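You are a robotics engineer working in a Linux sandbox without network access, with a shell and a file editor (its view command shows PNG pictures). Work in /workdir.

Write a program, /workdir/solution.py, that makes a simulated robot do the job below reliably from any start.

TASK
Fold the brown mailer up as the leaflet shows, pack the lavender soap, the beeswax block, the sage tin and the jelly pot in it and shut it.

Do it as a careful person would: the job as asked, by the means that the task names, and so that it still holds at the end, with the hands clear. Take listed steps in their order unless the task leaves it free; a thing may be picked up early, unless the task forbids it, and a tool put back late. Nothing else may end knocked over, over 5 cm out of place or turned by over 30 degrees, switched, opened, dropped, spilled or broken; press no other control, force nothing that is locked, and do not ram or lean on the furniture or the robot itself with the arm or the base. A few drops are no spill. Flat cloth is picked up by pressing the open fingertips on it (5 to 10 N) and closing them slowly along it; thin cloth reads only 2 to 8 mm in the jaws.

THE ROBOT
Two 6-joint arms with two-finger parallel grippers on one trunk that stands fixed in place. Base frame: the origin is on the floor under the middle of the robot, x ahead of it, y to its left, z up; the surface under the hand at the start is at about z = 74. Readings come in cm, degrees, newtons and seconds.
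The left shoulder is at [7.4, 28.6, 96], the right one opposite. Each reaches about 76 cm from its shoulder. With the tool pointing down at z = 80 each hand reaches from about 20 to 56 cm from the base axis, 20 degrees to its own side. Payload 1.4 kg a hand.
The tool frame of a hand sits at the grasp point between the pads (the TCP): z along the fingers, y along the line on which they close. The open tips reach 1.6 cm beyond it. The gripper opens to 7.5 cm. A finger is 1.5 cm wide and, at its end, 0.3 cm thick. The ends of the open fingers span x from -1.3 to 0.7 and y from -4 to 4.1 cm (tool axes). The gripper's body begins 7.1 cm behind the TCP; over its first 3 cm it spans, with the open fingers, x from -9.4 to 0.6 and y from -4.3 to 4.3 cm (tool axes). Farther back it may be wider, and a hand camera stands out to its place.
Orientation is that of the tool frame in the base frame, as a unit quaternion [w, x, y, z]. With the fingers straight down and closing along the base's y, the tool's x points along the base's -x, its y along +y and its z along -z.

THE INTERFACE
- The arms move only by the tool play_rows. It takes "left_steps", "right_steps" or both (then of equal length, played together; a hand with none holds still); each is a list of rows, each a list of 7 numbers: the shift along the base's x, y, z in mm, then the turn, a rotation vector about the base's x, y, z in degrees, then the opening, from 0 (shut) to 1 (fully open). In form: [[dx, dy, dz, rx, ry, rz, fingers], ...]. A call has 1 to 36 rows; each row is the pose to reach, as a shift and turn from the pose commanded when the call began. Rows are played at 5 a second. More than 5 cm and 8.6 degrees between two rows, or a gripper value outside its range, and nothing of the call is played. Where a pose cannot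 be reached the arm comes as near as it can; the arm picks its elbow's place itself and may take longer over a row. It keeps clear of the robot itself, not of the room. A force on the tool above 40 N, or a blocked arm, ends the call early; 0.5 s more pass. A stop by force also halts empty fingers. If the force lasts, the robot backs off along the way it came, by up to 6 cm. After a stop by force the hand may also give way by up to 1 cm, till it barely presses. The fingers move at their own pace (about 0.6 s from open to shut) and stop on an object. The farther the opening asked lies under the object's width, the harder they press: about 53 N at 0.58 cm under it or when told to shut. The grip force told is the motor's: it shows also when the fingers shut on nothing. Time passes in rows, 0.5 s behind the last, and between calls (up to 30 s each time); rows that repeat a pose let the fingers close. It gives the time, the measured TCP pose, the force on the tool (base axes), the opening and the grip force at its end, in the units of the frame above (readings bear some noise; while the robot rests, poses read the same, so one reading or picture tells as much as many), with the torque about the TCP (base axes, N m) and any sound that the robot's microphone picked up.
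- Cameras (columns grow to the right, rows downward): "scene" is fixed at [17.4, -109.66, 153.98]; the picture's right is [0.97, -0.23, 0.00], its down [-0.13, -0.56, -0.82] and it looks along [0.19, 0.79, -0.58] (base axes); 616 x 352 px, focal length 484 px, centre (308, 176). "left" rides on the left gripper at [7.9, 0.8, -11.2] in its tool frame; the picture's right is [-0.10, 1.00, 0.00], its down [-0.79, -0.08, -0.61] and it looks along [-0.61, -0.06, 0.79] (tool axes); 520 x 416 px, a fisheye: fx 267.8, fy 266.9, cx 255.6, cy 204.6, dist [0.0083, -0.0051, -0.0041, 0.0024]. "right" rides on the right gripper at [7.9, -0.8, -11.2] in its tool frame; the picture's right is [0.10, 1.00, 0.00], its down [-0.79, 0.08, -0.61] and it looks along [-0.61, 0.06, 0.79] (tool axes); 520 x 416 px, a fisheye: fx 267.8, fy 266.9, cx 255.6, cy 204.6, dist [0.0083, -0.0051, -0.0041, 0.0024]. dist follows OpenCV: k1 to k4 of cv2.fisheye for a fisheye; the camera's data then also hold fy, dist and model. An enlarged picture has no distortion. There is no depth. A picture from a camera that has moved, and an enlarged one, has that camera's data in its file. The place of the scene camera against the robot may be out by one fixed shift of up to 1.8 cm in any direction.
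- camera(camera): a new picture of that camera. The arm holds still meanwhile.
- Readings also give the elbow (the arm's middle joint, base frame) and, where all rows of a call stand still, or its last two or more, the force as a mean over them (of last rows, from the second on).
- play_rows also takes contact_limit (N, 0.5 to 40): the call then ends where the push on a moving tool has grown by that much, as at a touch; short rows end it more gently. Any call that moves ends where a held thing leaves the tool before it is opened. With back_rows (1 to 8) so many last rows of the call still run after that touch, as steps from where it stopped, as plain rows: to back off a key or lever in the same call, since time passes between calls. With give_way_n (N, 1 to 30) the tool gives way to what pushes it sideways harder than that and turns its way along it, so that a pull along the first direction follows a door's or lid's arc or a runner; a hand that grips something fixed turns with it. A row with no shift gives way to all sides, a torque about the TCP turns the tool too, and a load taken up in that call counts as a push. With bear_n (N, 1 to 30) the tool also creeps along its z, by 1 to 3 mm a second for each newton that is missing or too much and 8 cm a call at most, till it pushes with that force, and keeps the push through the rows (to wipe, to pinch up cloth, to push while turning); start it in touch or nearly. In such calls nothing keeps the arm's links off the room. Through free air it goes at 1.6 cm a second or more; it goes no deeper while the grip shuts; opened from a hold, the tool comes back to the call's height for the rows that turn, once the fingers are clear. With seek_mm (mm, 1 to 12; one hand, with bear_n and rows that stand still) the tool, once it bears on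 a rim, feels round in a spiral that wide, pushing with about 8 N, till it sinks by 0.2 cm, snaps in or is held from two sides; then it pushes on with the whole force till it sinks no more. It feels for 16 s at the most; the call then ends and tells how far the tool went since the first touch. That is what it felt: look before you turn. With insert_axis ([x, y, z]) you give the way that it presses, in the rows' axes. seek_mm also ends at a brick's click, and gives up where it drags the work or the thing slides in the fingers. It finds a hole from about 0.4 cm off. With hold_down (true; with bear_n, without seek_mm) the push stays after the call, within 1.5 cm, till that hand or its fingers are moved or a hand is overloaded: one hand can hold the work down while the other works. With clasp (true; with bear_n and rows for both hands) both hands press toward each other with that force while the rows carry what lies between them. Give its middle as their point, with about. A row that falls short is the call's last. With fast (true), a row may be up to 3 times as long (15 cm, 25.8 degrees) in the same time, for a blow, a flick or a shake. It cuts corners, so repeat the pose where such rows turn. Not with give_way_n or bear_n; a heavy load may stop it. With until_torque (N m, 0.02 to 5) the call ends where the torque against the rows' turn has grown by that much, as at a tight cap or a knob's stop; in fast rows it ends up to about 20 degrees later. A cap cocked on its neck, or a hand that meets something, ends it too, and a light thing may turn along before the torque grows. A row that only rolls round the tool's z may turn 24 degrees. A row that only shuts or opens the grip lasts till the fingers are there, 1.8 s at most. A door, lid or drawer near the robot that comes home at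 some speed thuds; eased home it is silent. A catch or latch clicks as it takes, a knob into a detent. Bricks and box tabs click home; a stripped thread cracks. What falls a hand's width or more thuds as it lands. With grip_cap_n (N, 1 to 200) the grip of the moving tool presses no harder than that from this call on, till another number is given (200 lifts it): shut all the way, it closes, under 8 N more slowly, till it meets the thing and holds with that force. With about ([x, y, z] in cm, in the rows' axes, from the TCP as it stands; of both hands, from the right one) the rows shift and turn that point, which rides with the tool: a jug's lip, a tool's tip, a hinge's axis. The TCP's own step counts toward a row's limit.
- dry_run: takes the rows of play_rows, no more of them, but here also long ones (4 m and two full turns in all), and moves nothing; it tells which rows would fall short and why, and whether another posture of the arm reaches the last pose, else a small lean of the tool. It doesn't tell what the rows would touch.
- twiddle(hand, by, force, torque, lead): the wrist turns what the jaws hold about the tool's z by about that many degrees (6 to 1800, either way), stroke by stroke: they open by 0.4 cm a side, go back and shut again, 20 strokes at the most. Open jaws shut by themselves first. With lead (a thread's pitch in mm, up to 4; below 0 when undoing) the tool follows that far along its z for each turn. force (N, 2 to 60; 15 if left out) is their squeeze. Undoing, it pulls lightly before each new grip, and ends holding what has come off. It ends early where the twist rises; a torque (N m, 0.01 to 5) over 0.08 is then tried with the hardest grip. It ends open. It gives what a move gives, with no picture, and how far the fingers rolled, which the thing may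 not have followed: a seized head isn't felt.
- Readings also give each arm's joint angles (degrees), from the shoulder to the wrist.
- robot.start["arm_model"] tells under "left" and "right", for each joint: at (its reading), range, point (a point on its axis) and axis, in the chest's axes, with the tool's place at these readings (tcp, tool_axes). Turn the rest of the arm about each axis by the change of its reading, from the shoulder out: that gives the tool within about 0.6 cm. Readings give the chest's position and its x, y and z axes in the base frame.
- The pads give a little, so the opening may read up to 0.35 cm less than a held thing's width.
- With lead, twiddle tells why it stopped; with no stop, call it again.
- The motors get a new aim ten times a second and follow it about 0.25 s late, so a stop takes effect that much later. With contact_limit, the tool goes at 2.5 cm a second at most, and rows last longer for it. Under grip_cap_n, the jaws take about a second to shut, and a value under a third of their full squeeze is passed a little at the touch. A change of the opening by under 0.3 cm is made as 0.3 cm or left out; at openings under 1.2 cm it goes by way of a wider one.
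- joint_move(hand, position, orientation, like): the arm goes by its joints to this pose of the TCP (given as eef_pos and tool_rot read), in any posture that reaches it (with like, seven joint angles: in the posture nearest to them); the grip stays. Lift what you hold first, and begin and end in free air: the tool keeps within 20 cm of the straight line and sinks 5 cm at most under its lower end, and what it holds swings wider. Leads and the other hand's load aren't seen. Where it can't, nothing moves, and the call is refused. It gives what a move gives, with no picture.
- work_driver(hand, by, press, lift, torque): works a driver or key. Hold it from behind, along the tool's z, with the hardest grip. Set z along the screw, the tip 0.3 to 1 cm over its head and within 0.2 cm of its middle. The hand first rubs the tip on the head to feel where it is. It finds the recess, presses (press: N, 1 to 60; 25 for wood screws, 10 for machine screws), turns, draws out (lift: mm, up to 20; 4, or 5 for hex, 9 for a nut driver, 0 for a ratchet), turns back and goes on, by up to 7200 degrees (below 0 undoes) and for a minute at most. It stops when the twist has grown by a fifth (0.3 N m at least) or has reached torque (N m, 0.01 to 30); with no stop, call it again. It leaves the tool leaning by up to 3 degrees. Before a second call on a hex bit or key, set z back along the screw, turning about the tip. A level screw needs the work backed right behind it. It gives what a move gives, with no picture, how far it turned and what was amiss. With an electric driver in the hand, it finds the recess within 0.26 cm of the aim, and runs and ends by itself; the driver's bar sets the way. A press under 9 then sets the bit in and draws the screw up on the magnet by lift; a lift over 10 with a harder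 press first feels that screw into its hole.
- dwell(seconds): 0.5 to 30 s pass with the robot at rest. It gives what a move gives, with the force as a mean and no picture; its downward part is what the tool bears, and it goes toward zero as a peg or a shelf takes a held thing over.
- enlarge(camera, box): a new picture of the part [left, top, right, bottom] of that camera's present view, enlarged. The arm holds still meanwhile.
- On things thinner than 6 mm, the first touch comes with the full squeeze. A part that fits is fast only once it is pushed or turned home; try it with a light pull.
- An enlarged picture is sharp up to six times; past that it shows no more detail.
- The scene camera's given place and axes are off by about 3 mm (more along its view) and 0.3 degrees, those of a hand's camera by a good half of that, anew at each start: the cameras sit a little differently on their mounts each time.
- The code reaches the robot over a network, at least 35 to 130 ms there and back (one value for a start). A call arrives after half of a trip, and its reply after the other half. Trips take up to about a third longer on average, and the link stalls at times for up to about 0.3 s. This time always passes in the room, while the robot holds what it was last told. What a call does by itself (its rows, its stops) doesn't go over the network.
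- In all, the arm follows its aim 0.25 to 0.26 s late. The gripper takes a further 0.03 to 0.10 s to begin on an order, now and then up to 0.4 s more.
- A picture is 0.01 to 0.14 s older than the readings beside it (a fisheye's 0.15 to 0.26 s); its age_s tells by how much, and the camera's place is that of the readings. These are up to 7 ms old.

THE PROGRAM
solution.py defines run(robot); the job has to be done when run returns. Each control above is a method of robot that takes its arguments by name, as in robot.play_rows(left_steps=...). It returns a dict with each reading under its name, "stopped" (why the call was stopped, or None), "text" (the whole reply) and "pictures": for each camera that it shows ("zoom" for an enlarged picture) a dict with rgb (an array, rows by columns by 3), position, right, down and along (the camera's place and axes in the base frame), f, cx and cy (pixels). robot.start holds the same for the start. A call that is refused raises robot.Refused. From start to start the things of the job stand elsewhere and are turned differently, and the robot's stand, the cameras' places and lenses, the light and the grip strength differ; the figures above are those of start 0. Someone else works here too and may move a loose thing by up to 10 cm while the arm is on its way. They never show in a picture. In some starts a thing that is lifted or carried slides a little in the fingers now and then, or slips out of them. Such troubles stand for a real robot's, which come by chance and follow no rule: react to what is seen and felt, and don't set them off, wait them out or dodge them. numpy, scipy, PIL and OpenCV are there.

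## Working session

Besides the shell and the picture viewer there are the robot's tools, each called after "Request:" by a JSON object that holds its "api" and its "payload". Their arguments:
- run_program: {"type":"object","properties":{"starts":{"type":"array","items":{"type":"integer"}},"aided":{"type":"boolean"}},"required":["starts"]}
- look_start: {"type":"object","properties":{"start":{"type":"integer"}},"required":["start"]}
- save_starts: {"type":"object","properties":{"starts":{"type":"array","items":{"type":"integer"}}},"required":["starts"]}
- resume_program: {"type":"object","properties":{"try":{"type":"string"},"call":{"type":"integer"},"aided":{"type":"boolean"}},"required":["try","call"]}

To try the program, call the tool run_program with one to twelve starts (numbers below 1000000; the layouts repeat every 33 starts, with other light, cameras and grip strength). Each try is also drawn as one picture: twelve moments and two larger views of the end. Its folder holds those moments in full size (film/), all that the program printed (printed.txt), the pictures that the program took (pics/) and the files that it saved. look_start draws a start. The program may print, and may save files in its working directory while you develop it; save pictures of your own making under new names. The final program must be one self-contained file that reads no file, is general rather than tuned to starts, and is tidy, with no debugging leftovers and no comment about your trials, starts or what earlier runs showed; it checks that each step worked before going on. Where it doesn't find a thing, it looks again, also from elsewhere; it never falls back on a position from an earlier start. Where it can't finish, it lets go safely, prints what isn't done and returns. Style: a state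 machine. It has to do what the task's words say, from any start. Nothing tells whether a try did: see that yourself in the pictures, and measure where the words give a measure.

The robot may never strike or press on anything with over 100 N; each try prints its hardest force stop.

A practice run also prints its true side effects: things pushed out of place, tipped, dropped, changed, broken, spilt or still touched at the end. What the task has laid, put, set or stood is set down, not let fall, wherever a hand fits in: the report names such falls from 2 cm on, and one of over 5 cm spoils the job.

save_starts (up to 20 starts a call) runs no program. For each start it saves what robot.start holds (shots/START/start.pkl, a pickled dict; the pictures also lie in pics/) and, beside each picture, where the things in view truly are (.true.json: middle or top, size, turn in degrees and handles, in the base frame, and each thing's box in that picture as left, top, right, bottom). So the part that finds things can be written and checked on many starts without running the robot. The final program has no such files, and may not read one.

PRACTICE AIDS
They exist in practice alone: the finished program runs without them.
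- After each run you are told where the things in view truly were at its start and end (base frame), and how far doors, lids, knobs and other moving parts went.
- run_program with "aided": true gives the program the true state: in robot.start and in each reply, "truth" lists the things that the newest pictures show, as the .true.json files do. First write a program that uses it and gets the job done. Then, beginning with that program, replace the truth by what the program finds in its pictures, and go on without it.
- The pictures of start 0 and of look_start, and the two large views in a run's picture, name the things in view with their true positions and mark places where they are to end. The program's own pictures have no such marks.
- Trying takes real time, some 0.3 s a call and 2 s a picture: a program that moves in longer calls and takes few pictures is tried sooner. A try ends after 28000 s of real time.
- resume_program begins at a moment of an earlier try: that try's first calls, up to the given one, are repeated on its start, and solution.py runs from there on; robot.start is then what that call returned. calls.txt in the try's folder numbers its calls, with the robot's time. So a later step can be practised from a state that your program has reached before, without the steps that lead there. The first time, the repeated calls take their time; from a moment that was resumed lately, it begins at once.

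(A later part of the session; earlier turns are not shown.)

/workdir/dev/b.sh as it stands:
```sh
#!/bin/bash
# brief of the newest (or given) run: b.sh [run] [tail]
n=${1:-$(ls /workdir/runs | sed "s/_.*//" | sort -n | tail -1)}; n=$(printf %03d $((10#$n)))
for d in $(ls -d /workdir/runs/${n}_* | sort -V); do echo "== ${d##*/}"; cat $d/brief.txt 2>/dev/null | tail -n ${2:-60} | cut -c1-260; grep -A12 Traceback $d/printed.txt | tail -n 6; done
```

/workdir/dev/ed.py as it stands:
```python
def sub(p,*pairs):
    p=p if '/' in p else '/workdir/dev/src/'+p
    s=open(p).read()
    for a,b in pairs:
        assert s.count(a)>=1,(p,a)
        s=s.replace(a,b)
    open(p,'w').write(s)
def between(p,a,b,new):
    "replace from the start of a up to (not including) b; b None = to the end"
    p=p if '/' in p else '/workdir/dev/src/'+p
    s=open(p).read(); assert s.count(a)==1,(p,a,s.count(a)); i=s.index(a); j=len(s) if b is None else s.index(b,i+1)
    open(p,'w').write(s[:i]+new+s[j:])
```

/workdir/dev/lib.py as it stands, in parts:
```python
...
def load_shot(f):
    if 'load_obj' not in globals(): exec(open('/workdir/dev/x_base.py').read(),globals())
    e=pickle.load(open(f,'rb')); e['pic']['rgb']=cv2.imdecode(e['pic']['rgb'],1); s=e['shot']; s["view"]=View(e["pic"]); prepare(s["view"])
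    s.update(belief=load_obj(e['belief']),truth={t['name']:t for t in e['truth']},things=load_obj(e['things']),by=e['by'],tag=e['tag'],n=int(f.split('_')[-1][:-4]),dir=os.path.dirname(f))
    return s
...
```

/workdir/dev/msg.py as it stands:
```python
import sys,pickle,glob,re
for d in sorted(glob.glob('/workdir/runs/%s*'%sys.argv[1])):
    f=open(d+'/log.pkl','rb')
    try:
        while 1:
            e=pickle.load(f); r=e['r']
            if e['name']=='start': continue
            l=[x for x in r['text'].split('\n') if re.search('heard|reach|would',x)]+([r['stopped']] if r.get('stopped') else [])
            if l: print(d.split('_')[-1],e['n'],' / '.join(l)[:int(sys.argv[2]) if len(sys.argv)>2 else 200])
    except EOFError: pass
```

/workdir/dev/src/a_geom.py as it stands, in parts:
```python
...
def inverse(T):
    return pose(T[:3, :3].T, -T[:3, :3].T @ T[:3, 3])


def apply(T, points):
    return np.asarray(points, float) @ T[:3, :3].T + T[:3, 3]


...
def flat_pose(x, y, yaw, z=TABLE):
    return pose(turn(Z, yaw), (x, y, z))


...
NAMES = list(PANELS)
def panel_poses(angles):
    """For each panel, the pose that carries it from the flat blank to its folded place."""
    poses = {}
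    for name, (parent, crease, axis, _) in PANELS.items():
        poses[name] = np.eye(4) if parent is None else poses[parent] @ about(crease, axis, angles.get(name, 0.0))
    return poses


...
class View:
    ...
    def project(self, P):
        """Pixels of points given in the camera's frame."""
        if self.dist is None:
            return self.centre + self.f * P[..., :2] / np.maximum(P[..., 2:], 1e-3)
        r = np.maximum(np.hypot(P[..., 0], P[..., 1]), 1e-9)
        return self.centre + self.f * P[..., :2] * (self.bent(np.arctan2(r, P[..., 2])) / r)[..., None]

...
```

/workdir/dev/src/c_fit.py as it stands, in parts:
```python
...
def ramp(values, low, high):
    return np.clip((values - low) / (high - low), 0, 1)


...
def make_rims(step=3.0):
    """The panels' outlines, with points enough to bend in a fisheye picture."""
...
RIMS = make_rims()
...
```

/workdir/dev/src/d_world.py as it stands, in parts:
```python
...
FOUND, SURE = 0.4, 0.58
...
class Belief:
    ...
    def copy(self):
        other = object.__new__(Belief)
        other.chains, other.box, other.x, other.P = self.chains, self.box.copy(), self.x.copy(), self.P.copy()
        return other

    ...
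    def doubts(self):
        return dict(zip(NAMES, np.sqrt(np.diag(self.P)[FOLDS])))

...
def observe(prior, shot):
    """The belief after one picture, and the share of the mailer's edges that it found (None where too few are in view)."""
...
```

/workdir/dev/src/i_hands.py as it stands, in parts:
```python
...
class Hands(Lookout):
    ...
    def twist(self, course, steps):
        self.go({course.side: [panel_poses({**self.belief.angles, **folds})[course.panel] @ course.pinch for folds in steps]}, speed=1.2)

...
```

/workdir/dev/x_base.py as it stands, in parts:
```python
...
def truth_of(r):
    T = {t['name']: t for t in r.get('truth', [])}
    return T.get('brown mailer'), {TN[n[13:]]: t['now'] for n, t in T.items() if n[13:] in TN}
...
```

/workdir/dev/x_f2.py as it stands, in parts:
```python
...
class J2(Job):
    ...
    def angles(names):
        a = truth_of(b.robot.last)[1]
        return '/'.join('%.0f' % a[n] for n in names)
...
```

```bash
cd /workdir/dev; cat src/c_fit.py; cat bm.py
```

```text
# ---------------------------------------------------------------- fitting the mailer to a picture

def make_edge_samples(step=0.45):
    """Points along the panels' outlines: panel, place in the blank, outward direction, panel beyond a crease."""
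    index, places, outward = [], [], []
    for i, name in enumerate(NAMES):
        outline = PANELS[name][3]
        for a, b in zip(outline, np.roll(outline, -1, axis=0)):
            length = np.linalg.norm(b - a)
            if length < 0.7:
                continue
            n = np.array([b[1] - a[1], a[0] - b[0]]) / length
            if inside_outline(outline, ((a + b) / 2 + 0.02 * n)[None])[0]:
                n = -n
            for s in (np.arange(round(length / step)) + 0.5) / round(length / step):
                index.append(i)
                places.append(a + s * (b - a))
                outward.append(n)
    index, places, outward = np.array(index), np.array(places), np.array(outward)
    beyond = np.full(len(index), -1)
    for i, name in enumerate(NAMES):
        beyond[inside_outline(PANELS[name][3], places + 0.05 * outward)] = i
    return index, np.c_[places, np.full(len(index), CARD / 2)], np.c_[outward, np.zeros(len(index))], beyond


EDGE_PANEL, EDGE_PLACE, EDGE_OUT, EDGE_BEYOND = make_edge_samples()


def first_hit(poses, origin, targets):
    """For rays from origin through targets: the nearest panel met, and where (1 = at the target)."""
    best, which = np.full(len(targets), np.inf), np.full(len(targets), -1)
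    for i, name in enumerate(NAMES):
        back = inverse(poses[name])
        o = apply(back, origin)
        d = apply(back, targets) - o
        face = CARD if o[2] > CARD / 2 else 0.0
        s = (face - o[2]) / np.where(np.abs(d[:, 2]) < 1e-9, 1e-9, d[:, 2])
        hit = (s > 0) & (s < best)
        hit[hit] = inside_outline(PANELS[name][3], o[:2] + s[hit, None] * d[hit, :2])
        best[hit], which[hit] = s[hit], i
    return which, best


ANCESTORS = np.zeros((len(NAMES), len(NAMES)), bool)
for _i, _name in enumerate(NAMES):
    if PANELS[_name][0] is not None:
        ANCESTORS[_i] = ANCESTORS[NAMES.index(PANELS[_name][0])]
        ANCESTORS[_i, _i] = True


def dots(a, b):
    return np.einsum('ni,ni->n', a, b)


def subset(edges, which):
    return {key: values[which] for key, values in edges.items()}


def sample(image, pixels):
    pixels = np.asarray(pixels, np.float32)
    return cv2.remap(image, pixels[..., 0], pixels[..., 1], cv2.INTER_LINEAR, borderMode=cv2.BORDER_REPLICATE)


def ramp(values, low, high):
    return np.clip((values - low) / (high - low), 0, 1)


def prepare(view):
    """Brightness, brownness and greenness of each pixel against the table's, and where the picture shows the robot or nothing."""
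    rgb = cv2.GaussianBlur(view.rgb.astype(np.float32), (0, 0), 0.7) + 10
    red, green, blue = np.moveaxis(np.log(rgb), 2, 0)
    light, brown = np.log(rgb.mean(axis=2)), red - blue
    bright = np.percentile(light, 85)
    lit = light > bright - 0.45
    white = np.percentile(brown[lit], 10)
    dark = ((light < bright - 0.75) & (brown < white + 0.2)) | (light < bright - 1.7)
    dark = cv2.morphologyEx(dark.astype(np.uint8), cv2.MORPH_OPEN, np.ones((5, 5), np.uint8))
    dark[[0, -1], :] = dark[:, [0, -1]] = 1
    view.hidden = cv2.dilate(dark, np.ones((5, 5), np.uint8))
    view.features = np.dstack([light, brown, view.hidden.astype(np.float32)])
    colours = np.dstack([light, brown, green - (red + blue) / 2])
    view.colours = colours - np.median(colours[lit & (brown < np.percentile(brown[lit], 3) + 0.08)], axis=0)
    light, brown, green = np.moveaxis(cv2.GaussianBlur(view.colours, (0, 0), 1.2), 2, 0)
    plain = ramp(np.abs(green - 0.12 * brown), 0.08, 0.04) * (1 - view.hidden)
    tan = ramp(brown + 0.25 * light, 0.14, 0.28)
    view.bare = plain * (1 - tan) * ramp(light, -0.85, -0.55)
    view.card = plain * tan * ramp(brown, 1.1, 0.9) * ramp(light, -1.6, -1.2)


def visible_edges(view, camera, angles):
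    """The mailer's edges that a camera (its pose in the mailer's frame) should see."""
    poses = panel_poses(angles)
    all_poses = np.array([poses[n] for n in NAMES])
    T = all_poses[EDGE_PANEL]
    eye = camera[:3, 3]
    middle = np.einsum('nij,nj->ni', T[:, :3, :3], EDGE_PLACE) + T[:, :3, 3]
    out = np.einsum('nij,nj->ni', T[:, :3, :3], EDGE_OUT)
    sight = eye - middle
    sight /= np.linalg.norm(sight, axis=1, keepdims=True)
    facing = dots(T[:, :3, 2], sight)
    face = T[:, :3, 2] * np.sign(facing)[:, None]
    crease = EDGE_BEYOND >= 0
    bent = dots(T[:, :3, 2], all_poses[EDGE_BEYOND, :3, 2]) < 0.9
    cut_seen = (dots(out, sight) > 0) & ~crease
    P = middle + face * np.where(cut_seen, -CARD / 2, CARD / 2)[:, None] - out * (crease & (facing > 0))[:, None] * CARD / 2
    to_camera = inverse(camera)
    Pc = apply(to_camera, P)
    pixel = view.project(Pc)
    i = np.flatnonzero((pixel > 3).all(axis=1) & (pixel < (view.width - 4, view.height - 4)).all(axis=1)
                       & (Pc[:, 2] > 1) & (np.abs(facing) > 0.07) & (bent | ~crease))
    own, _ = first_hit(poses, eye, middle[i] + face[i] * CARD / 2 - 0.2 * out[i])
    i = i[own == EDGE_PANEL[i]]
    tangent = view.project(apply(to_camera, P[i] + 0.05 * np.cross(face[i], out[i]))) - pixel[i]
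    normal = np.c_[tangent[:, 1], -tangent[:, 0]] / np.linalg.norm(tangent, axis=1, keepdims=True)
    normal *= np.sign(dots(normal, view.project(apply(to_camera, P[i] + 0.05 * out[i])) - pixel[i]))[:, None]
    behind, depth = first_hit(poses, eye, apply(camera, view.rays(pixel[i] + 4 * normal)))
    step = np.abs(dots(all_poses[behind, :3, 2], face[i])) < 0.9
    step |= ~crease[i] & (depth - np.linalg.norm(Pc[i], axis=1) > 1.5)
    edges = dict(panel=EDGE_PANEL[i], point=Pc[i], pixel=pixel[i], normal=normal, outline=behind < 0)
    return subset(edges, (behind < 0) | step)


def edge_slopes(view, camera, angles, edges):
    """Pixels by which each edge moves with the camera's pose and with the fold angles."""
    shifts = np.stack([view.project(edges['point'] + 0.01 * e) - edges['pixel'] for e in np.eye(3)], axis=2) / 0.01
    slope = np.einsum('ni,nij->nj', edges['normal'], shifts)
    poses, by_angle = panel_poses(angles), np.zeros((len(slope), len(NAMES)))
    for k, name in enumerate(NAMES):
        T = inverse(camera) @ poses[name]
        motion = np.cross(T[:3, :3] @ PANELS[name][2], edges['point'] - apply(T, PANELS[name][1]))
        by_angle[:, k] = ANCESTORS[edges['panel'], k] * dots(slope, motion) * np.pi / 180
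    return np.c_[-slope, np.cross(slope, edges['point'])], by_angle


def edge_strength(view, edges, reach):
    """How much the picture looks like each edge, at each whole pixel across it."""
    if not len(edges['pixel']):
        return np.zeros((0, 2 * reach + 1))
    offsets = np.arange(-reach - 3, reach + 4)
    line = edges['pixel'][:, None] + offsets[None, :, None] * edges['normal'][:, None]
    side = np.c_[edges['normal'][:, 1], -edges['normal'][:, 0]][:, None]
    profile = sum(sample(view.features, line + k * side) for k in (-1.5, 0, 1.5)) / 3
    fall = (profile[:, 1:-5] + profile[:, 2:-4] - profile[:, 4:-2] - profile[:, 5:-1]) / 2
    strength = np.where(edges['outline'][:, None], fall[..., 1] - 0.5 * fall[..., 0],
                        0.8 * np.abs(fall[..., 0]) + 0.4 * np.abs(fall[..., 1]))
    hidden = (profile[:, 1:-5, 2] + profile[:, 5:-1, 2]) > 0
    return np.where(hidden, 0.0, np.maximum(strength, 1e-3))


def trust_in(strength):
    return ramp(strength, 0.06, 0.18)


def agreement(view, camera, angles, reach=2):
    """Edges that the picture bears out count for a shape; those that it does not, against."""
    edges = visible_edges(view, camera, angles)
    s = edge_strength(view, edges, reach)
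    found = trust_in((s * (1 - 0.04 * np.arange(-reach, reach + 1) ** 2)).max(axis=1, initial=0))
    return ((found - np.where(edges['outline'], 0.45, 0.3)) * (s.min(axis=1, initial=1) > 0)).sum()


def best_camera_shift(view, edges, covariance):
    """The change of the camera's pose, drawn from its covariance, that best lays the outline on the picture."""
    random = np.random.default_rng(0)
    edges = subset(edges, slice(None, None, 1 + len(edges['pixel']) // 150))
    root, best = np.linalg.cholesky(covariance + 1e-9 * np.eye(6)), np.zeros((1, 6))
    for count, scale, blur in ((1500, 1.2, 5.0), (800, 0.4, 3.5), (500, 0.15, 2.0)):
        soft = cv2.GaussianBlur(view.features, (0, 0), blur)
        draws = np.vstack([best, best[random.integers(len(best), size=count)] + scale * random.normal(size=(count, 6))])
        shifts = draws @ root.T
        pixels = view.project(np.einsum('kni,kij->knj', edges['point'] - shifts[:, None, :3], Rot.from_rotvec(shifts[:, 3:]).as_matrix()))
        inner, outer = [sample(soft, pixels + k * 1.5 * blur * edges['normal']) for k in (-1, 1)]
        score = (np.clip(inner[..., 1] - outer[..., 1], -0.3, 0.3) * (inner[..., 2] + outer[..., 2] < 0.4)).sum(axis=1)
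        best = draws[np.argsort(0.15 * (draws ** 2).sum(axis=1) - score)[:12]]
    return root @ best[0]


def make_rims(step=3.0):
    """The panels' outlines, with points enough to bend in a fisheye picture."""
    rims = {}
    for name, (_, _, _, outline) in PANELS.items():
        points = [np.linspace(a, b, 1 + int(np.linalg.norm(b - a) / step), endpoint=False) for a, b in zip(outline, np.roll(outline, -1, axis=0))]
        rims[name] = np.insert(np.vstack(points), 2, CARD / 2, axis=1)
    return rims


RIMS = make_rims()


def search_mailer(sights, angles, guess, shift, degrees):
    """The pose on the table, this near a guess, at which the mailer's silhouette covers card and is ringed by
    none in these (view, camera pose) pairs."""
    poses = panel_poses(angles)
    points = np.vstack([apply(poses[name], RIMS[name]) for name in NAMES])
    ends = np.cumsum([len(RIMS[name]) for name in NAMES])[:-1]
    maps = [cv2.resize(view.card - view.bare, None, fx=0.25, fy=0.25, interpolation=cv2.INTER_AREA) for view, _ in sights]

    def cover(x):
        total = 0.0
        for (view, camera), card in zip(sights, maps):
            mask = np.zeros(card.shape, np.uint8)
            for rim in np.split((4 * view.project(apply(inverse(camera) @ flat_pose(*x), points)) - 6).astype(np.int32), ends):
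                cv2.fillPoly(mask, [rim], 1, shift=4)
            total += card[mask > 0].sum() - 1.5 * card[cv2.dilate(mask, np.ones((7, 7), np.uint8)) > mask].sum()
        return total

    centre = np.r_[guess[:2, 3], yaw_of(guess)]
    axes = [c + np.linspace(-reach, reach, 1 + 2 * round(reach / step)) for c, reach, step in zip(centre, (shift, shift, degrees), (5, 5, 15))]
    found = []
    for x in sorted(itertools.product(*axes), key=cover)[-8:]:
        for step in (2.5, 2.5, 1.2, 1.2, 0.6, 0.6, 0.3):
            for move in step * np.diag([1, 1, 3]):
                x = max((x + k * move for k in (0, 1, -1)), key=cover)
        found.append(x)
    return flat_pose(*max(found, key=cover))
# benchmark of observe on saved shots: bm.py 'glob' [step] [perturb]
from off import *
import sys,multiprocessing as mp
def one(f):
    s=load_shot(f); m,a=truth_of({'truth':list(s['truth'].values())})
    if 'watch' not in s['by'] or not m or m['tilt']>2: return None
    P=s['belief']; k=None
    if len(sys.argv)>3:
        r=np.random.default_rng(s['n']); up=[n for n in a if (ANCESTORS@np.abs(P.x[FOLDS]))[NAMES.index(n)]>5]
        if not up: return None
        k=up[r.integers(len(up))]; P.expect(k,a[k]+(r.choice([-1,1]) if a[k]>25 else 1)*r.uniform(10,30),1)
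    t=time.process_time(); A,sa=fitted(P,s); t1=time.process_time(); B,sb=observe(P,s); t2=time.process_time()
    if (sa or 0)<FOUND: A=P
    if (sb or 0)<FOUND: B=P
    bad=lambda X:{n:(round(X.angles[n]),round(a[n])) for n in a if abs(X.angles[n]-a[n])>max(5,2.5*X.doubts[n])}
    return f[14:-4].replace('_start',':').replace('/shot_',':'),sa,sb,bad(P),bad(A),bad(B),t1-t,t2-t1
if __name__=='__main__':
    fs=sorted(f for g in sys.argv[1].split(',') for f in glob.glob('/workdir/runs/%s/shot_*.pkl'%g))[::int(sys.argv[2])]
    R=[r for r in mp.Pool(2).map(one,fs,4) if r]
    print(len(R),'bad prior/fitted/observe',[sum(len(r[i]) for r in R) for i in (3,4,5)],'time %.2f %.2f'%tuple(np.mean([r[6:] for r in R],axis=0)))
    print('share pct of good',np.percentile([r[2] for r in R if r[2] and not r[5]],(2,5,10,25,50))*100)
    n=0
    for r in R:
        if set(r[5])-set(r[3]) and n<25: n+=1; print('NEW',r[0],r[1] and round(r[1],2),r[2] and round(r[2],2),{k:v for k,v in r[5].items() if k not in r[3]},'review' if set(r[5])-set(r[4]) else '')
```

```bash
cd /workdir/dev; cat ed.py; python3 - <<'E'
from ed import *
between('src/c_fit.py','RIMS = make_rims()','    centre = np.r_[guess','''RIMS = make_rims()
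RIM_ENDS = np.cumsum([len(RIMS[name]) for name in NAMES])[:-1]


def rim_points(angles):
    poses = panel_poses(angles)
    return np.vstack([apply(poses[name], RIMS[name]) for name in NAMES])


def silhouette(view, camera, rims):
    """The pixels of a view's coarse map that the mailer covers."""
    mask = np.zeros(view.coarse.shape, np.uint8)
    for rim in np.split((4 * view.project(apply(inverse(camera), rims)) - 6).astype(np.int32), RIM_ENDS):
        cv2.fillPoly(mask, [rim], 1, shift=4)
    return mask


def search_mailer(sights, angles, guess, shift, degrees):
    """The pose on the table, this near a guess, at which the mailer's silhouette covers card and is ringed by
    none in these (view, camera pose) pairs."""
    rims = rim_points(angles)

    def cover(x):
        total = 0.0
        for view, camera in sights:
            mask = silhouette(view, inverse(flat_pose(*x)) @ camera, rims)
            total += view.coarse[mask > 0].sum() - 1.5 * view.coarse[cv2.dilate(mask, np.ones((7, 7), np.uint8)) > mask].sum()
        return total

''')
sub('src/c_fit.py',("""ramp(brown, 1.1, 0.9) * ramp(light, -1.6, -1.2)
""","""ramp(brown, 1.1, 0.9) * ramp(light, -1.6, -1.2)
    view.coarse = cv2.resize(view.card - view.bare, None, fx=0.25, fy=0.25, interpolation=cv2.INTER_AREA)
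"""))
E
tail -22 src/c_fit.py | head -12; grep -n "def load_shot" -A8 lib.py x_t.py x_base.py | head -30; grep -n "\.card" src/*.py | head; nproc; ls /workdir/runs/08*/shot_*.pkl | wc -l; cat build.py
```

```text
def sub(p,*pairs):
    p=p if '/' in p else '/workdir/dev/src/'+p
    s=open(p).read()
    for a,b in pairs:
        assert s.count(a)>=1,(p,a)
        s=s.replace(a,b)
    open(p,'w').write(s)
def between(p,a,b,new):
    "replace from the start of a up to (not including) b; b None = to the end"
    p=p if '/' in p else '/workdir/dev/src/'+p
    s=open(p).read(); assert s.count(a)==1,(p,a,s.count(a)); i=s.index(a); j=len(s) if b is None else s.index(b,i+1)
    open(p,'w').write(s[:i]+new+s[j:])

def search_mailer(sights, angles, guess, shift, degrees):
    """The pose on the table, this near a guess, at which the mailer's silhouette covers card and is ringed by
    none in these (view, camera pose) pairs."""
    rims = rim_points(angles)

    def cover(x):
        total = 0.0
        for view, camera in sights:
            mask = silhouette(view, inverse(flat_pose(*x)) @ camera, rims)
            total += view.coarse[mask > 0].sum() - 1.5 * view.coarse[cv2.dilate(mask, np.ones((7, 7), np.uint8)) > mask].sum()
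        return total
lib.py:45:def load_shots(d):
lib.py-46-    if 'load_obj' not in globals(): exec(open('/workdir/dev/x_base.py').read(),globals())
lib.py-47-    out=[]
lib.py-48-    for f in sorted(glob.glob(d+'/shot_*.pkl'),key=lambda f:int(f.split('_')[-1][:-4])):
lib.py-49-        out.append(load_shot(f))
lib.py-50-    return out
lib.py:51:def load_shot(f):
lib.py-52-    if 'load_obj' not in globals(): exec(open('/workdir/dev/x_base.py').read(),globals())
lib.py-53-    e=pickle.load(open(f,'rb')); e['pic']['rgb']=cv2.imdecode(e['pic']['rgb'],1); s=e['shot']; s["view"]=View(e["pic"]); prepare(s["view"])
lib.py-54-    s.update(belief=load_obj(e['belief']),truth={t['name']:t for t in e['truth']},things=load_obj(e['things']),by=e['by'],tag=e['tag'],n=int(f.split('_')[-1][:-4]),dir=os.path.dirname(f))
lib.py-55-    return s
lib.py-56-def rundirs(k): return sorted(glob.glob('/workdir/runs/%03d_*'%k),key=lambda d:int(d.split('start')[-1]))
src/c_fit.py:89:    view.card = plain * tan * ramp(brown, 1.1, 0.9) * ramp(light, -1.6, -1.2)
src/c_fit.py:90:    view.coarse = cv2.resize(view.card - view.bare, None, fx=0.25, fy=0.25, interpolation=cv2.INTER_AREA)
src/g_things.py:99:                ground = ramp(sample(view.bare + view.card, ring[None]).mean(), 0.4, 0.75)
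2
1006
import sys,glob
def text(extra=()):
    return ''.join(open(f).read() for f in sorted(glob.glob('/workdir/dev/src/*.py')))+''.join('\n\n'+open(f).read() for f in extra)
if __name__=='__main__':
    import base64,zlib,pickle
    args=[a for a in sys.argv[1:] if ':' not in a and '=' not in a]; t=text(['/workdir/dev/x_base.py']+['/workdir/dev/'+a for a in args] if args else [])
    states=[]
    for a in sys.argv[1:]:
        if ':' in a:
            k,tag,*opts=a.split(':'); f=glob.glob('/workdir/runs/%s/state_%s.pkl'%(k,tag))[0]
            print(f, 'call', pickle.load(open(f,'rb'))[1])
            states.append((base64.b64encode(zlib.compress(open(f,'rb').read())),dict(o.split('=') for o in opts)))
        elif '=' in a: t+='\n%s=%r\n'%tuple(a.split('='))
    if states: t+='\nSTATE=%r\n'%states
    import dis,builtins,types,re
    code=compile(t,'solution.py','exec'); g={'__name__':'x'}; exec(code,g)
    def walk(c):
        for i in dis.get_instructions(c):
            if i.opname=='LOAD_GLOBAL' and i.argval not in g and not hasattr(builtins,i.argval) and i.argval not in ('STATE','LAST'): print('UNDEFINED',i.argval,'in',c.co_name)
        for k in c.co_consts:
            if isinstance(k,types.CodeType): walk(k)
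    walk(code)
    known=set(re.findall(r'def (\w+)',t))|{n for l in t.split('\n') if re.search(r'[^=!<>]=[^=]',l) for n in re.findall(r'\.(\w+)',re.split(r' [-+|&]?= ',l)[0])}|set(re.findall(r'^    (\w+)\b.* = ',t,re.M))
    for n in set(re.findall(r'\b(?:self|b)\.(\w+)',t))-known-{'__dict__'}: print('NO ATTRIBUTE',n)
    open('/workdir/solution.py','w').write(t)
```

```bash
cd /workdir/dev; python3 - <<'E'
from ed import *
sub('c_fit.py',('''    """Edges that the picture bears out count for a shape; those that it does not, against."""''','''    """Edges and faces that the picture bears out count for a shape; those that it does not, against."""'''),
('''    return ((found - np.where(edges['outline'], 0.45, 0.3)) * (s.min(axis=1, initial=1) > 0)).sum()
''','''    cover = view.coarse[silhouette(view, camera, rim_points(angles)) > 0].sum()
    return (found - np.where(edges['outline'], 0.45, 0.3)) @ (s.min(axis=1, initial=1) > 0) + LAM[0] * cover
'''),('def agreement','LAM=[0]\ndef agreement'))
E
cat > bm2.py <<'E'
from off import *
import sys,multiprocessing as mp
def one(f):
    s=load_shot(f); m,a=truth_of({'truth':list(s['truth'].values())})
    if 'watch' not in s['by'] or not m or m['tilt']>2: return None
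    P=s['belief']; out=[]; t=[]
    for lam in (0,0.02,0.06):
        LAM[0]=lam; t0=time.process_time(); B,sb=observe(P,s); t.append(time.process_time()-t0)
        if (sb or 0)<FOUND: B=P
        out.append((sb,{n:(round(B.angles[n]),round(a[n])) for n in a if abs(B.angles[n]-a[n])>max(5,2.5*B.doubts[n])},sum(B.doubts[n]>6 for n in a)))
    v=s['view']; ov=[]
    for d in ((0,0,0),(2,0,0),(0,3,8),(6,4,0)):
        Q=P.copy(); Q.box=Q.box@twist(np.r_[d[:2],0,0,0,np.radians(d[2])])
        k=silhouette(v,Q.camera(s['side'],s['q'],s['mount'])[0],rim_points(Q.angles))>0; c=v.coarse
        ov.append(np.maximum(c,0)[k].sum()/(np.abs(c)[k].sum()+np.maximum(c,0)[~k&(cv2.dilate(k.astype(np.uint8),np.ones((25,25),np.uint8))>0)].sum()+1))
    return f[14:-4].replace('_start',':').replace('/shot_',':'),out,t,ov,'inspect' in s['by']
if __name__=='__main__':
    fs=sorted(f for g in sys.argv[1].split(',') for f in glob.glob('/workdir/runs/%s/shot_*.pkl'%g))[::int(sys.argv[2])]
    R=[r for r in mp.Pool(2).map(one,fs,4) if r]; pickle.dump(R,open('bm2.pkl','wb'))
    print(len(R),'bad',[sum(len(r[1][i][1]) for r in R) for i in range(3)],'unsure',[sum(r[1][i][2] for r in R) for i in range(3)],'lost',[sum((r[1][i][0] or 1)<FOUND for r in R) for i in range(3)],np.mean([r[2] for r in R],axis=0)*10)
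    print(np.percentile([r[3] for r in R],(1,5,25,50,75,95),axis=0).T*100)
    for r in R:
        if len({(len(o[1]),(o[0] or 1)<FOUND) for o in r[1]})>1 or (r[1][1][0] or 1)<FOUND: print(r[0],'I'*r[4],*['%.2f %s'%(o[0] or 0,o[1] or '') for o in r[1]],'ov %.2f'%r[3][0])
E
time python3 bm2.py '083*' 1 | cut -c1-260 | head -50
```

```text
303 bad [53, 48, 46] unsure [np.int64(36), np.int64(36), np.int64(31)] lost [np.int64(8), np.int64(8), np.int64(8)] [6.3 6.2 6.1]
[[28.7 48.2 78.4 88.  93.7 97.1]
 [27.4 47.  67.1 75.8 85.  90.5]
 [24.1 42.5 59.1 69.2 77.6 86. ]
 [11.3 24.4 39.1 52.9 63.7 76.9]]
083:11:178  0.27  0.27  0.27  ov 0.91
083:11:92 I 0.64 {'back': (67, 25), 'wingL': (-7, -2)} 0.74  0.74  ov 0.91
083:13:121 I 0.52 {'back': (47, 14)} 0.56  0.56  ov 0.77
083:13:123 I 0.65 {'back': (80, 14), 'backearL': (1, 11)} 0.67  0.67  ov 0.83
083:13:139  0.21 {'backearL': (1, 11)} 0.21 {'backearL': (1, 11)} 0.21 {'backearL': (1, 11)} ov 0.48
083:13:161  0.31 {'backearL': (1, 11)} 0.31 {'backearL': (1, 11)} 0.31 {'backearL': (1, 11)} ov 0.48
083:13:184  0.21 {'backearL': (1, 11)} 0.21 {'backearL': (1, 11)} 0.21 {'backearL': (1, 11)} ov 0.47
083:14:101  0.25  0.27  0.27  ov 0.48
083:14:83  0.56 {'wingL': (-9, 0)} 0.56 {'wingL': (-9, 0)} 0.67  ov 0.86
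083:23:391 I 0.69 {'back': (90, 85)} 0.69 {'back': (90, 85)} 0.72  ov 0.88
083:3:142  0.20 {'back': (45, 15), 'wingL': (0, 24)} 0.20 {'back': (45, 15), 'wingL': (0, 24)} 0.20 {'back': (45, 15), 'wingL': (0, 24)} ov 0.22
083:3:166  0.35 {'wingL': (5, 24), 'back': (23, 15)} 0.35 {'wingL': (5, 24), 'back': (23, 15)} 0.35 {'wingL': (5, 24), 'back': (23, 15)} ov 0.09
083:3:197 I 0.19  0.19  0.19  ov 0.33
real	5m7.971s
user	10m2.388s
sys	0m3.124s
```

```bash
cd /workdir/dev; ./b.sh 083 40 | cut -c1-170 | grep -v "clear\|survey" | head -110
```

```text
== 083_start3
#60 back_wall flick_ear:l | beL 10
#85 back_wall pry:l | back 21 beL 15
#122 back_wall bend:back !! #142 Tro the mailer is not where it was @ watch<gauge | BOX 33.6 4.6 -31 back 15(b45) wL 24(b0)
#142 recover | wL 24(b0)
#153 back_wall bend:back | back 36
#174 back_wall bend:back !! #197 Tro the mailer is not where it was @ watch<inspect<gauge | BOX 25.7 6.1 -1 boxerr[7.7 -1.2 -30.1] back 30(b104) beL 15(b-6) beR 0(b-6)
#197 recover | 
#208 back_wall bend:back | back 34
#229 back_wall bend:back haul | BOX 32.1 3.0 -1
#244 back_wall bend:back | back 85 lid 6(b3) beL -2(b-6)
#262 front_wall haul scoop_front:r !! #308 Tro the mailer is not where it was @ watch<gauge | BOX 44.3 -0.4 7 t3 boxerr[-0.7 0.3 -6.6] front 45(b52) back 76(b86) beL -2(b
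#308 recover !! #319 Tro not found: the mailer @  | boxerr[-0.7 0.3 -6.6] front 45(b52) back 76(b86) beL -2(b13) tR 3(b0)
#319 recover !! #330 Tro not found: the mailer @  | boxerr[-0.7 0.3 -6.6] front 45(b52) back 76(b86) beL -2(b13)
END #330 cpu 116 real 952
== 083_start5
#34 back_wall flick_ear:r | 
#50 back_wall flick_ear:r | 
#63 back_wall flick_ear:r | beR 13
#76 back_wall pry:r | back 22
#111 back_wall bend:back | back 39
#131 back_wall bend:back | back 84 beL -1(b-8) beR -2
#150 front_wall haul scoop_front:l | BOX 45.8 0.5 -12 boxerr[-1.9 0.4 1.3] front 46(b58) back 79(b72)
#199 front_wall haul bend:front | BOX 43.2 0.2 -3 front 83
#235 ears haul bend:feL | BOX 41.6 0.4 -2 front 75 feL 90
#270 ears bend:beL | back 69 beL 87
#282 ears bend:feR | feR 90
#303 ears bend:beR | beR 92
#318 side_walls raise_flap:r | oR 37
#336 side_walls bend:front | front 84
#356 side_walls bend:back | back 85
#376 side_walls roll:r | oR 51 tR 41(b74) iR 66(b32)
#403 side_walls roll:r | tR 16(b30) iR 71(b54)
#429 side_walls roll:r | BOX 42.2 0.7 1 tR 26(b30) iR 80(b76)
END #448 cpu 103 real 1408
== 083_start10
#14 back_wall flick_ear:l | beL 10
#36 back_wall pry:l | back 19 beL 17
#73 back_wall bend:back | back 31 wL 22
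#95 back_wall bend:back | back 84(b87) lid 8(b4) beL -2
#117 front_wall haul scoop_front:r !! #170 Tro the mailer is not where it was @ watch<gauge | BOX 33.1 -13.8 -12 t23 boxerr[10. 13.9 10.8] front -14(b52) back 54(b85) lid
#170 recover !! #182 Tro not found: the mailer @  | BOX 40.3 -13.0 1 t58 boxerr[2.8 13.1 -2.2] front -36(b52) back 47(b85) lid 40(b4) oL -9(b0)
#182 recover !! #194 Tro not found: the mailer @  | boxerr[2.9 13.2 -2.2] front -36(b52) back 38(b85) lid 40(b4) oL -9(b0)
END #194 cpu 66 real 636
== 083_start11
#42 back_wall flick_ear:l | beL 10
#60 back_wall pry:l | back 25 wL -2(b-7)
#94 back_wall bend:back | back 39
#114 back_wall bend:back | back 84 lid 5 beL -2
#135 front_wall haul scoop_front:r !! #178 Tro the mailer is not where it was @ watch<gauge | BOX 45.3 0.6 9 boxerr[-0.9 -1. -4.4] front 35(b52) back 78(b84)
#178 recover | 
#189 front_wall haul bend:front !! #205 NoR the hands find no room @ choose<prepare<bend<crease | BOX 41.7 0.3 2
#205 recover | 
#215 front_wall bend:front !! #215 NoR the hands find no room @ choose<prepare<bend<crease | 
END #215 cpu 41 real 559
== 083_start13
#68 back_wall flick_ear:l | beL 9
#87 back_wall pry:l | back 14 beL 11(b0)
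#125 back_wall bend:back !! #139 Tro the mailer is not where it was @ watch<approach<prepare<bend | beL 11(b1)
#139 recover | beL 11(b0)
#150 back_wall bend:back !! #161 Tro the mailer is not where it was @ watch<approach<prepare<bend | beL 11(b1)
#161 recover | beL 11(b1)
#172 back_wall bend:back !! #184 Tro the mailer is not where it was @ watch<approach<prepare<bend | beL 11(b1)
END #184 cpu 34 real 432
== 083_start14
#14 back_wall flick_ear:l | 
#33 back_wall flick_ear:l | beL 9
#47 back_wall pry:l | back 22 beL 11(b5)
#85 back_wall bend:back !! #101 Tro the mailer is not where it was @ watch<gauge | back 39(b43) wL 4(b1)
#101 recover | 
#113 back_wall bend:back | back 84 lid 5 beL -2
#132 front_wall haul scoop_front:r | BOX 44.6 -1.4 10 front 47 back 76
#178 front_wall haul bend:front | BOX 41.9 -0.9 5 front 87 feL -10 feR -10
#212 ears bend:feL | front 75 feL 91
#234 ears bend:beL | back 70 beL 87
#244 ears bend:feR | feR 99
#264 ears bend:beR | beR 86
#277 side_walls raise_flap:r | 
#296 side_walls raise_flap:r | 
#308 side_walls raise_flap:r | 
#322 side_walls raise_flap:r | 
END #335 cpu 85 real 1043
== 083_start23
#82 back_wall flick_ear:r | beR 14
#105 back_wall pry:r | back 28
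#142 back_wall bend:back | back 40
#161 back_wall bend:back | back 84(b88) lid 7(b2) beR -2
#180 front_wall haul scoop_front:l | BOX 42.9 -0.5 -5 front 51 back 73
#233 front_wall haul bend:front | BOX 40.9 -0.5 0 front 87 feL -9 feR -9
#266 ears bend:feL | front 75 feL 88
#287 ears bend:beL | back 68 beL 88
#298 ears bend:feR | feR 97
#317 ears bend:beR | beR 93(b90)
#330 side_walls raise_flap:r | oR 38
#349 side_walls bend:front | front 87
#370 side_walls bend:back | back 85(b90)
#391 side_walls roll:r=2 press_home:r | oR 90 tR 95(b90) iR 86(b90) feR 90(b97)
#416 side_walls raise_flap:l !! #416 NoR the hands find no room @ choose<prepare<flick<raise_flap | feR 90(b97)
#416 recover | feR 90(b97)
#428 side_walls raise_flap:l !! #428 NoR the hands find no room @ choose<prepare<flick<raise_flap | feR 90(b97)
#428 recover | feR 90(b99)
#439 side_walls raise_flap:l !! #439 NoR the hands find no room @ choose<prepare<flick<raise_flap | feR 90(b99)
END #439 cpu 91 real 1225
```

```bash
cd /workdir/dev; cat src/k_pack.py; grep -n "meet the" /workdir/runs/083_start3/*.txt | head -3 | cut -c1-300; python3 msg.py 083 200 | head -12
```

```text
# ---------------------------------------------------------------- carrying the goods

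SLOTS = {'jelly pot': (3.3, 5.2), 'sage tin': (-1.9, 5.0), 'lavender soap': (0.4, -5.3), 'beeswax block': (0.4, -0.2)}


def slot_of(thing):
    return flat_pose(*SLOTS[thing.name], 0, CARD)


class Packer(Folder):
    """Takes the goods up and sets them down."""

    def __init__(self, robot):
        super().__init__(robot)
        self.carried = self.held = None

    def plan_setting(self, side, thing, held, places, width, heights):
        """How a hand is to stand at a thing that lies at one of these places, and above it."""
        settings, dislike = thing.settings()
        poses = (np.array(places)[:, None] @ settings @ held).reshape(-1, 4, 4)
        return self.plan_rigid(side, [Station(poses, width, dislike=np.tile(dislike, len(places)))]
                               + [Station(shifted(poses, z * Z), width) for z in heights])

    def plan_take(self, side, thing, lean):
        return self.plan_setting(side, thing, thing.held(lean), [inverse(self.belief.box) @ thing.pose], min(thing.size[1] + 2.6, OPEN), (4,))

    def plan_put(self, side, thing, held, places):
        return self.plan_setting(side, thing, held, places, thing.size[1] + 0.7, (3.5, 7.2) if places[0][2, 3] > CARD / 2 else (2.3,))

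    def plan_carry(self, thing, places):
        """The hand and the lean of its fingers with which a thing gets to one of these places best."""
        best = AWKWARD, None, None
        for side in sorted(SIDES, key=lambda side: -SIGN[side] * thing.pose[1, 3]):
            for lean in (25, 35, 15, 45, 0):
                take = self.plan_take(side, thing, lean).cost
                if take < best[0] > 0.7:
                    put = self.plan_put(side, thing, thing.held(lean), places).cost
                    best = min(best, (max(take, put) + 0.3 * min(take, put), side, lean), key=lambda plan: plan[0])
        return best[1:]

    def spot(self, side, thing, shift, degrees):
        """Fits a thing to a picture from close by; gives the motion from where it was thought to be."""
        before = thing.pose
        found, score = thing.fit(*self.sight(self.shoot(side)), before, shift, 0.5, degrees)
        if score < thing.least:
            thing.pose = None
            raise Trouble(f'the {thing.name} is not where it was')
        thing.pose = pose(turn(Z, wrap(yaw_of(found) - yaw_of(before), 180)) @ before[:3, :3], found[:3, 3])
        return thing.pose @ inverse(before)

    def take_up(self, thing, places):
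        self.let_go()
        self.mind(but=thing)
        side, lean = self.plan_carry(thing, places)
        if side is None:
            raise NoRoom(f'no hand can carry the {thing.name}')
        self.retire(OTHER[side])
        for shift, degrees in ((1.6, 60), (0.8, 15), (0.8, 15)):
            self.mind(but=thing)
            course = self.plan_take(side, thing, lean)
            self.mind()
            if course.cost >= AWKWARD:
                raise Trouble(f'the {side} hand finds no room at the {thing.name}')
            self.bring(side, course.ways[1])
            self.settle([side])
            planned = self.belief.box @ course.ways[0].T
            down = self.spot(side, thing, shift, degrees) @ planned
            if np.less(gap(planned, down), (1.0, 8)).all():
                break
        self.move({side: [shifted(down, 3.5 * Z), down]}, speed=1.2)
        self.settle([side], 0.2, 2)
        self.busy.add(side)
        self.grip(side, 0, grip_cap_n=25)
        self.carrier, self.carried = side, thing
        self.held = thing.held(np.degrees(np.arctan2(-down[2, 0], -down[2, 2])))
        self.check_grip()
        self.move({side: shifted(down, 2.3 * Z)}, speed=1.0)
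        self.check_grip()
        self.mind(but=thing)
        self.fit_held(self.shoot(side))

    def check_grip(self):
        thing = self.carried
        if abs(self.arms[self.carrier].width + 0.2 - thing.size[1]) > 0.55:
            self.carrier = self.carried = thing.pose = None
            raise Trouble(f'the {thing.name} is not in the fingers')

    def fit_held(self, shot):
        found, score = self.carried.fit(shot['view'], shot['mount'], inverse(self.held), 0.4, 0.3, 2)
        if score > self.carried.least:
            found[1, 3] = 0
            self.held = inverse(found)

    def set_down(self, places):
        side, thing = self.carrier, self.carried
        self.mind(but=thing)
        course = self.plan_put(side, thing, self.held, places)
        if course.cost >= AWKWARD:
            raise Trouble(f'the {side} hand finds no room to set the {thing.name} down')
        setting, rise = course.ways[0].T @ inverse(self.held), course.ways[-1].T[2, 3] - course.ways[0].T[2, 3]
        self.bring(side, Way(course.ways[-1].T), load=thing.load(self.held))
        self.settle([side])
        self.check_grip()
        self.fit_held(self.watch(side) if rise > 5 else self.shoot(side))
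        down = setting @ self.held
        self.go({side: [shifted(down, rise * Z), shifted(down, 1.2 * Z)]}, speed=1.2)
        self.settle([side], tries=2)
        self.go({side: shifted(down, -(0.3 if rise > 5 else 0.7) * Z)}, speed=0.5)
        self.check_grip()
        self.grip(side, course.ways[0].grip if rise > 5 else thing.size[1] + 2)
        place = self.tool(side) @ inverse(self.held)
        thing.pose = flat_pose(*place[:2, 3], yaw_of(place), TABLE + places[0][2, 3])
        self.carrier = self.carried = None
        self.go({side: shifted(down, max(rise, 4) * Z)}, speed=1.2, grip_cap_n=200)
        self.busy.discard(side)
        self.mind()
start13 64 stopped in row 1 (left hand): the force on the tool passed its limit at 40 N (the readings are from after the stop); the commanded pose is now the measured one
start23 409 heard: click, click
start3 182 right hand out of reach, approached as far as the arm can: row 8 (row 8: the arm would meet the robot's body; short by 0.4 cm and 1.0 degrees)
start5 416 stopped in row 4 (right hand): the force on the tool passed its limit at 41 N (the readings are from after the stop); the commanded pose is now the measured one
start5 420 stopped in row 15 (right hand): the force on the tool passed its limit at 42 N (the readings are from after the stop); the commanded pose is now the measured one
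```

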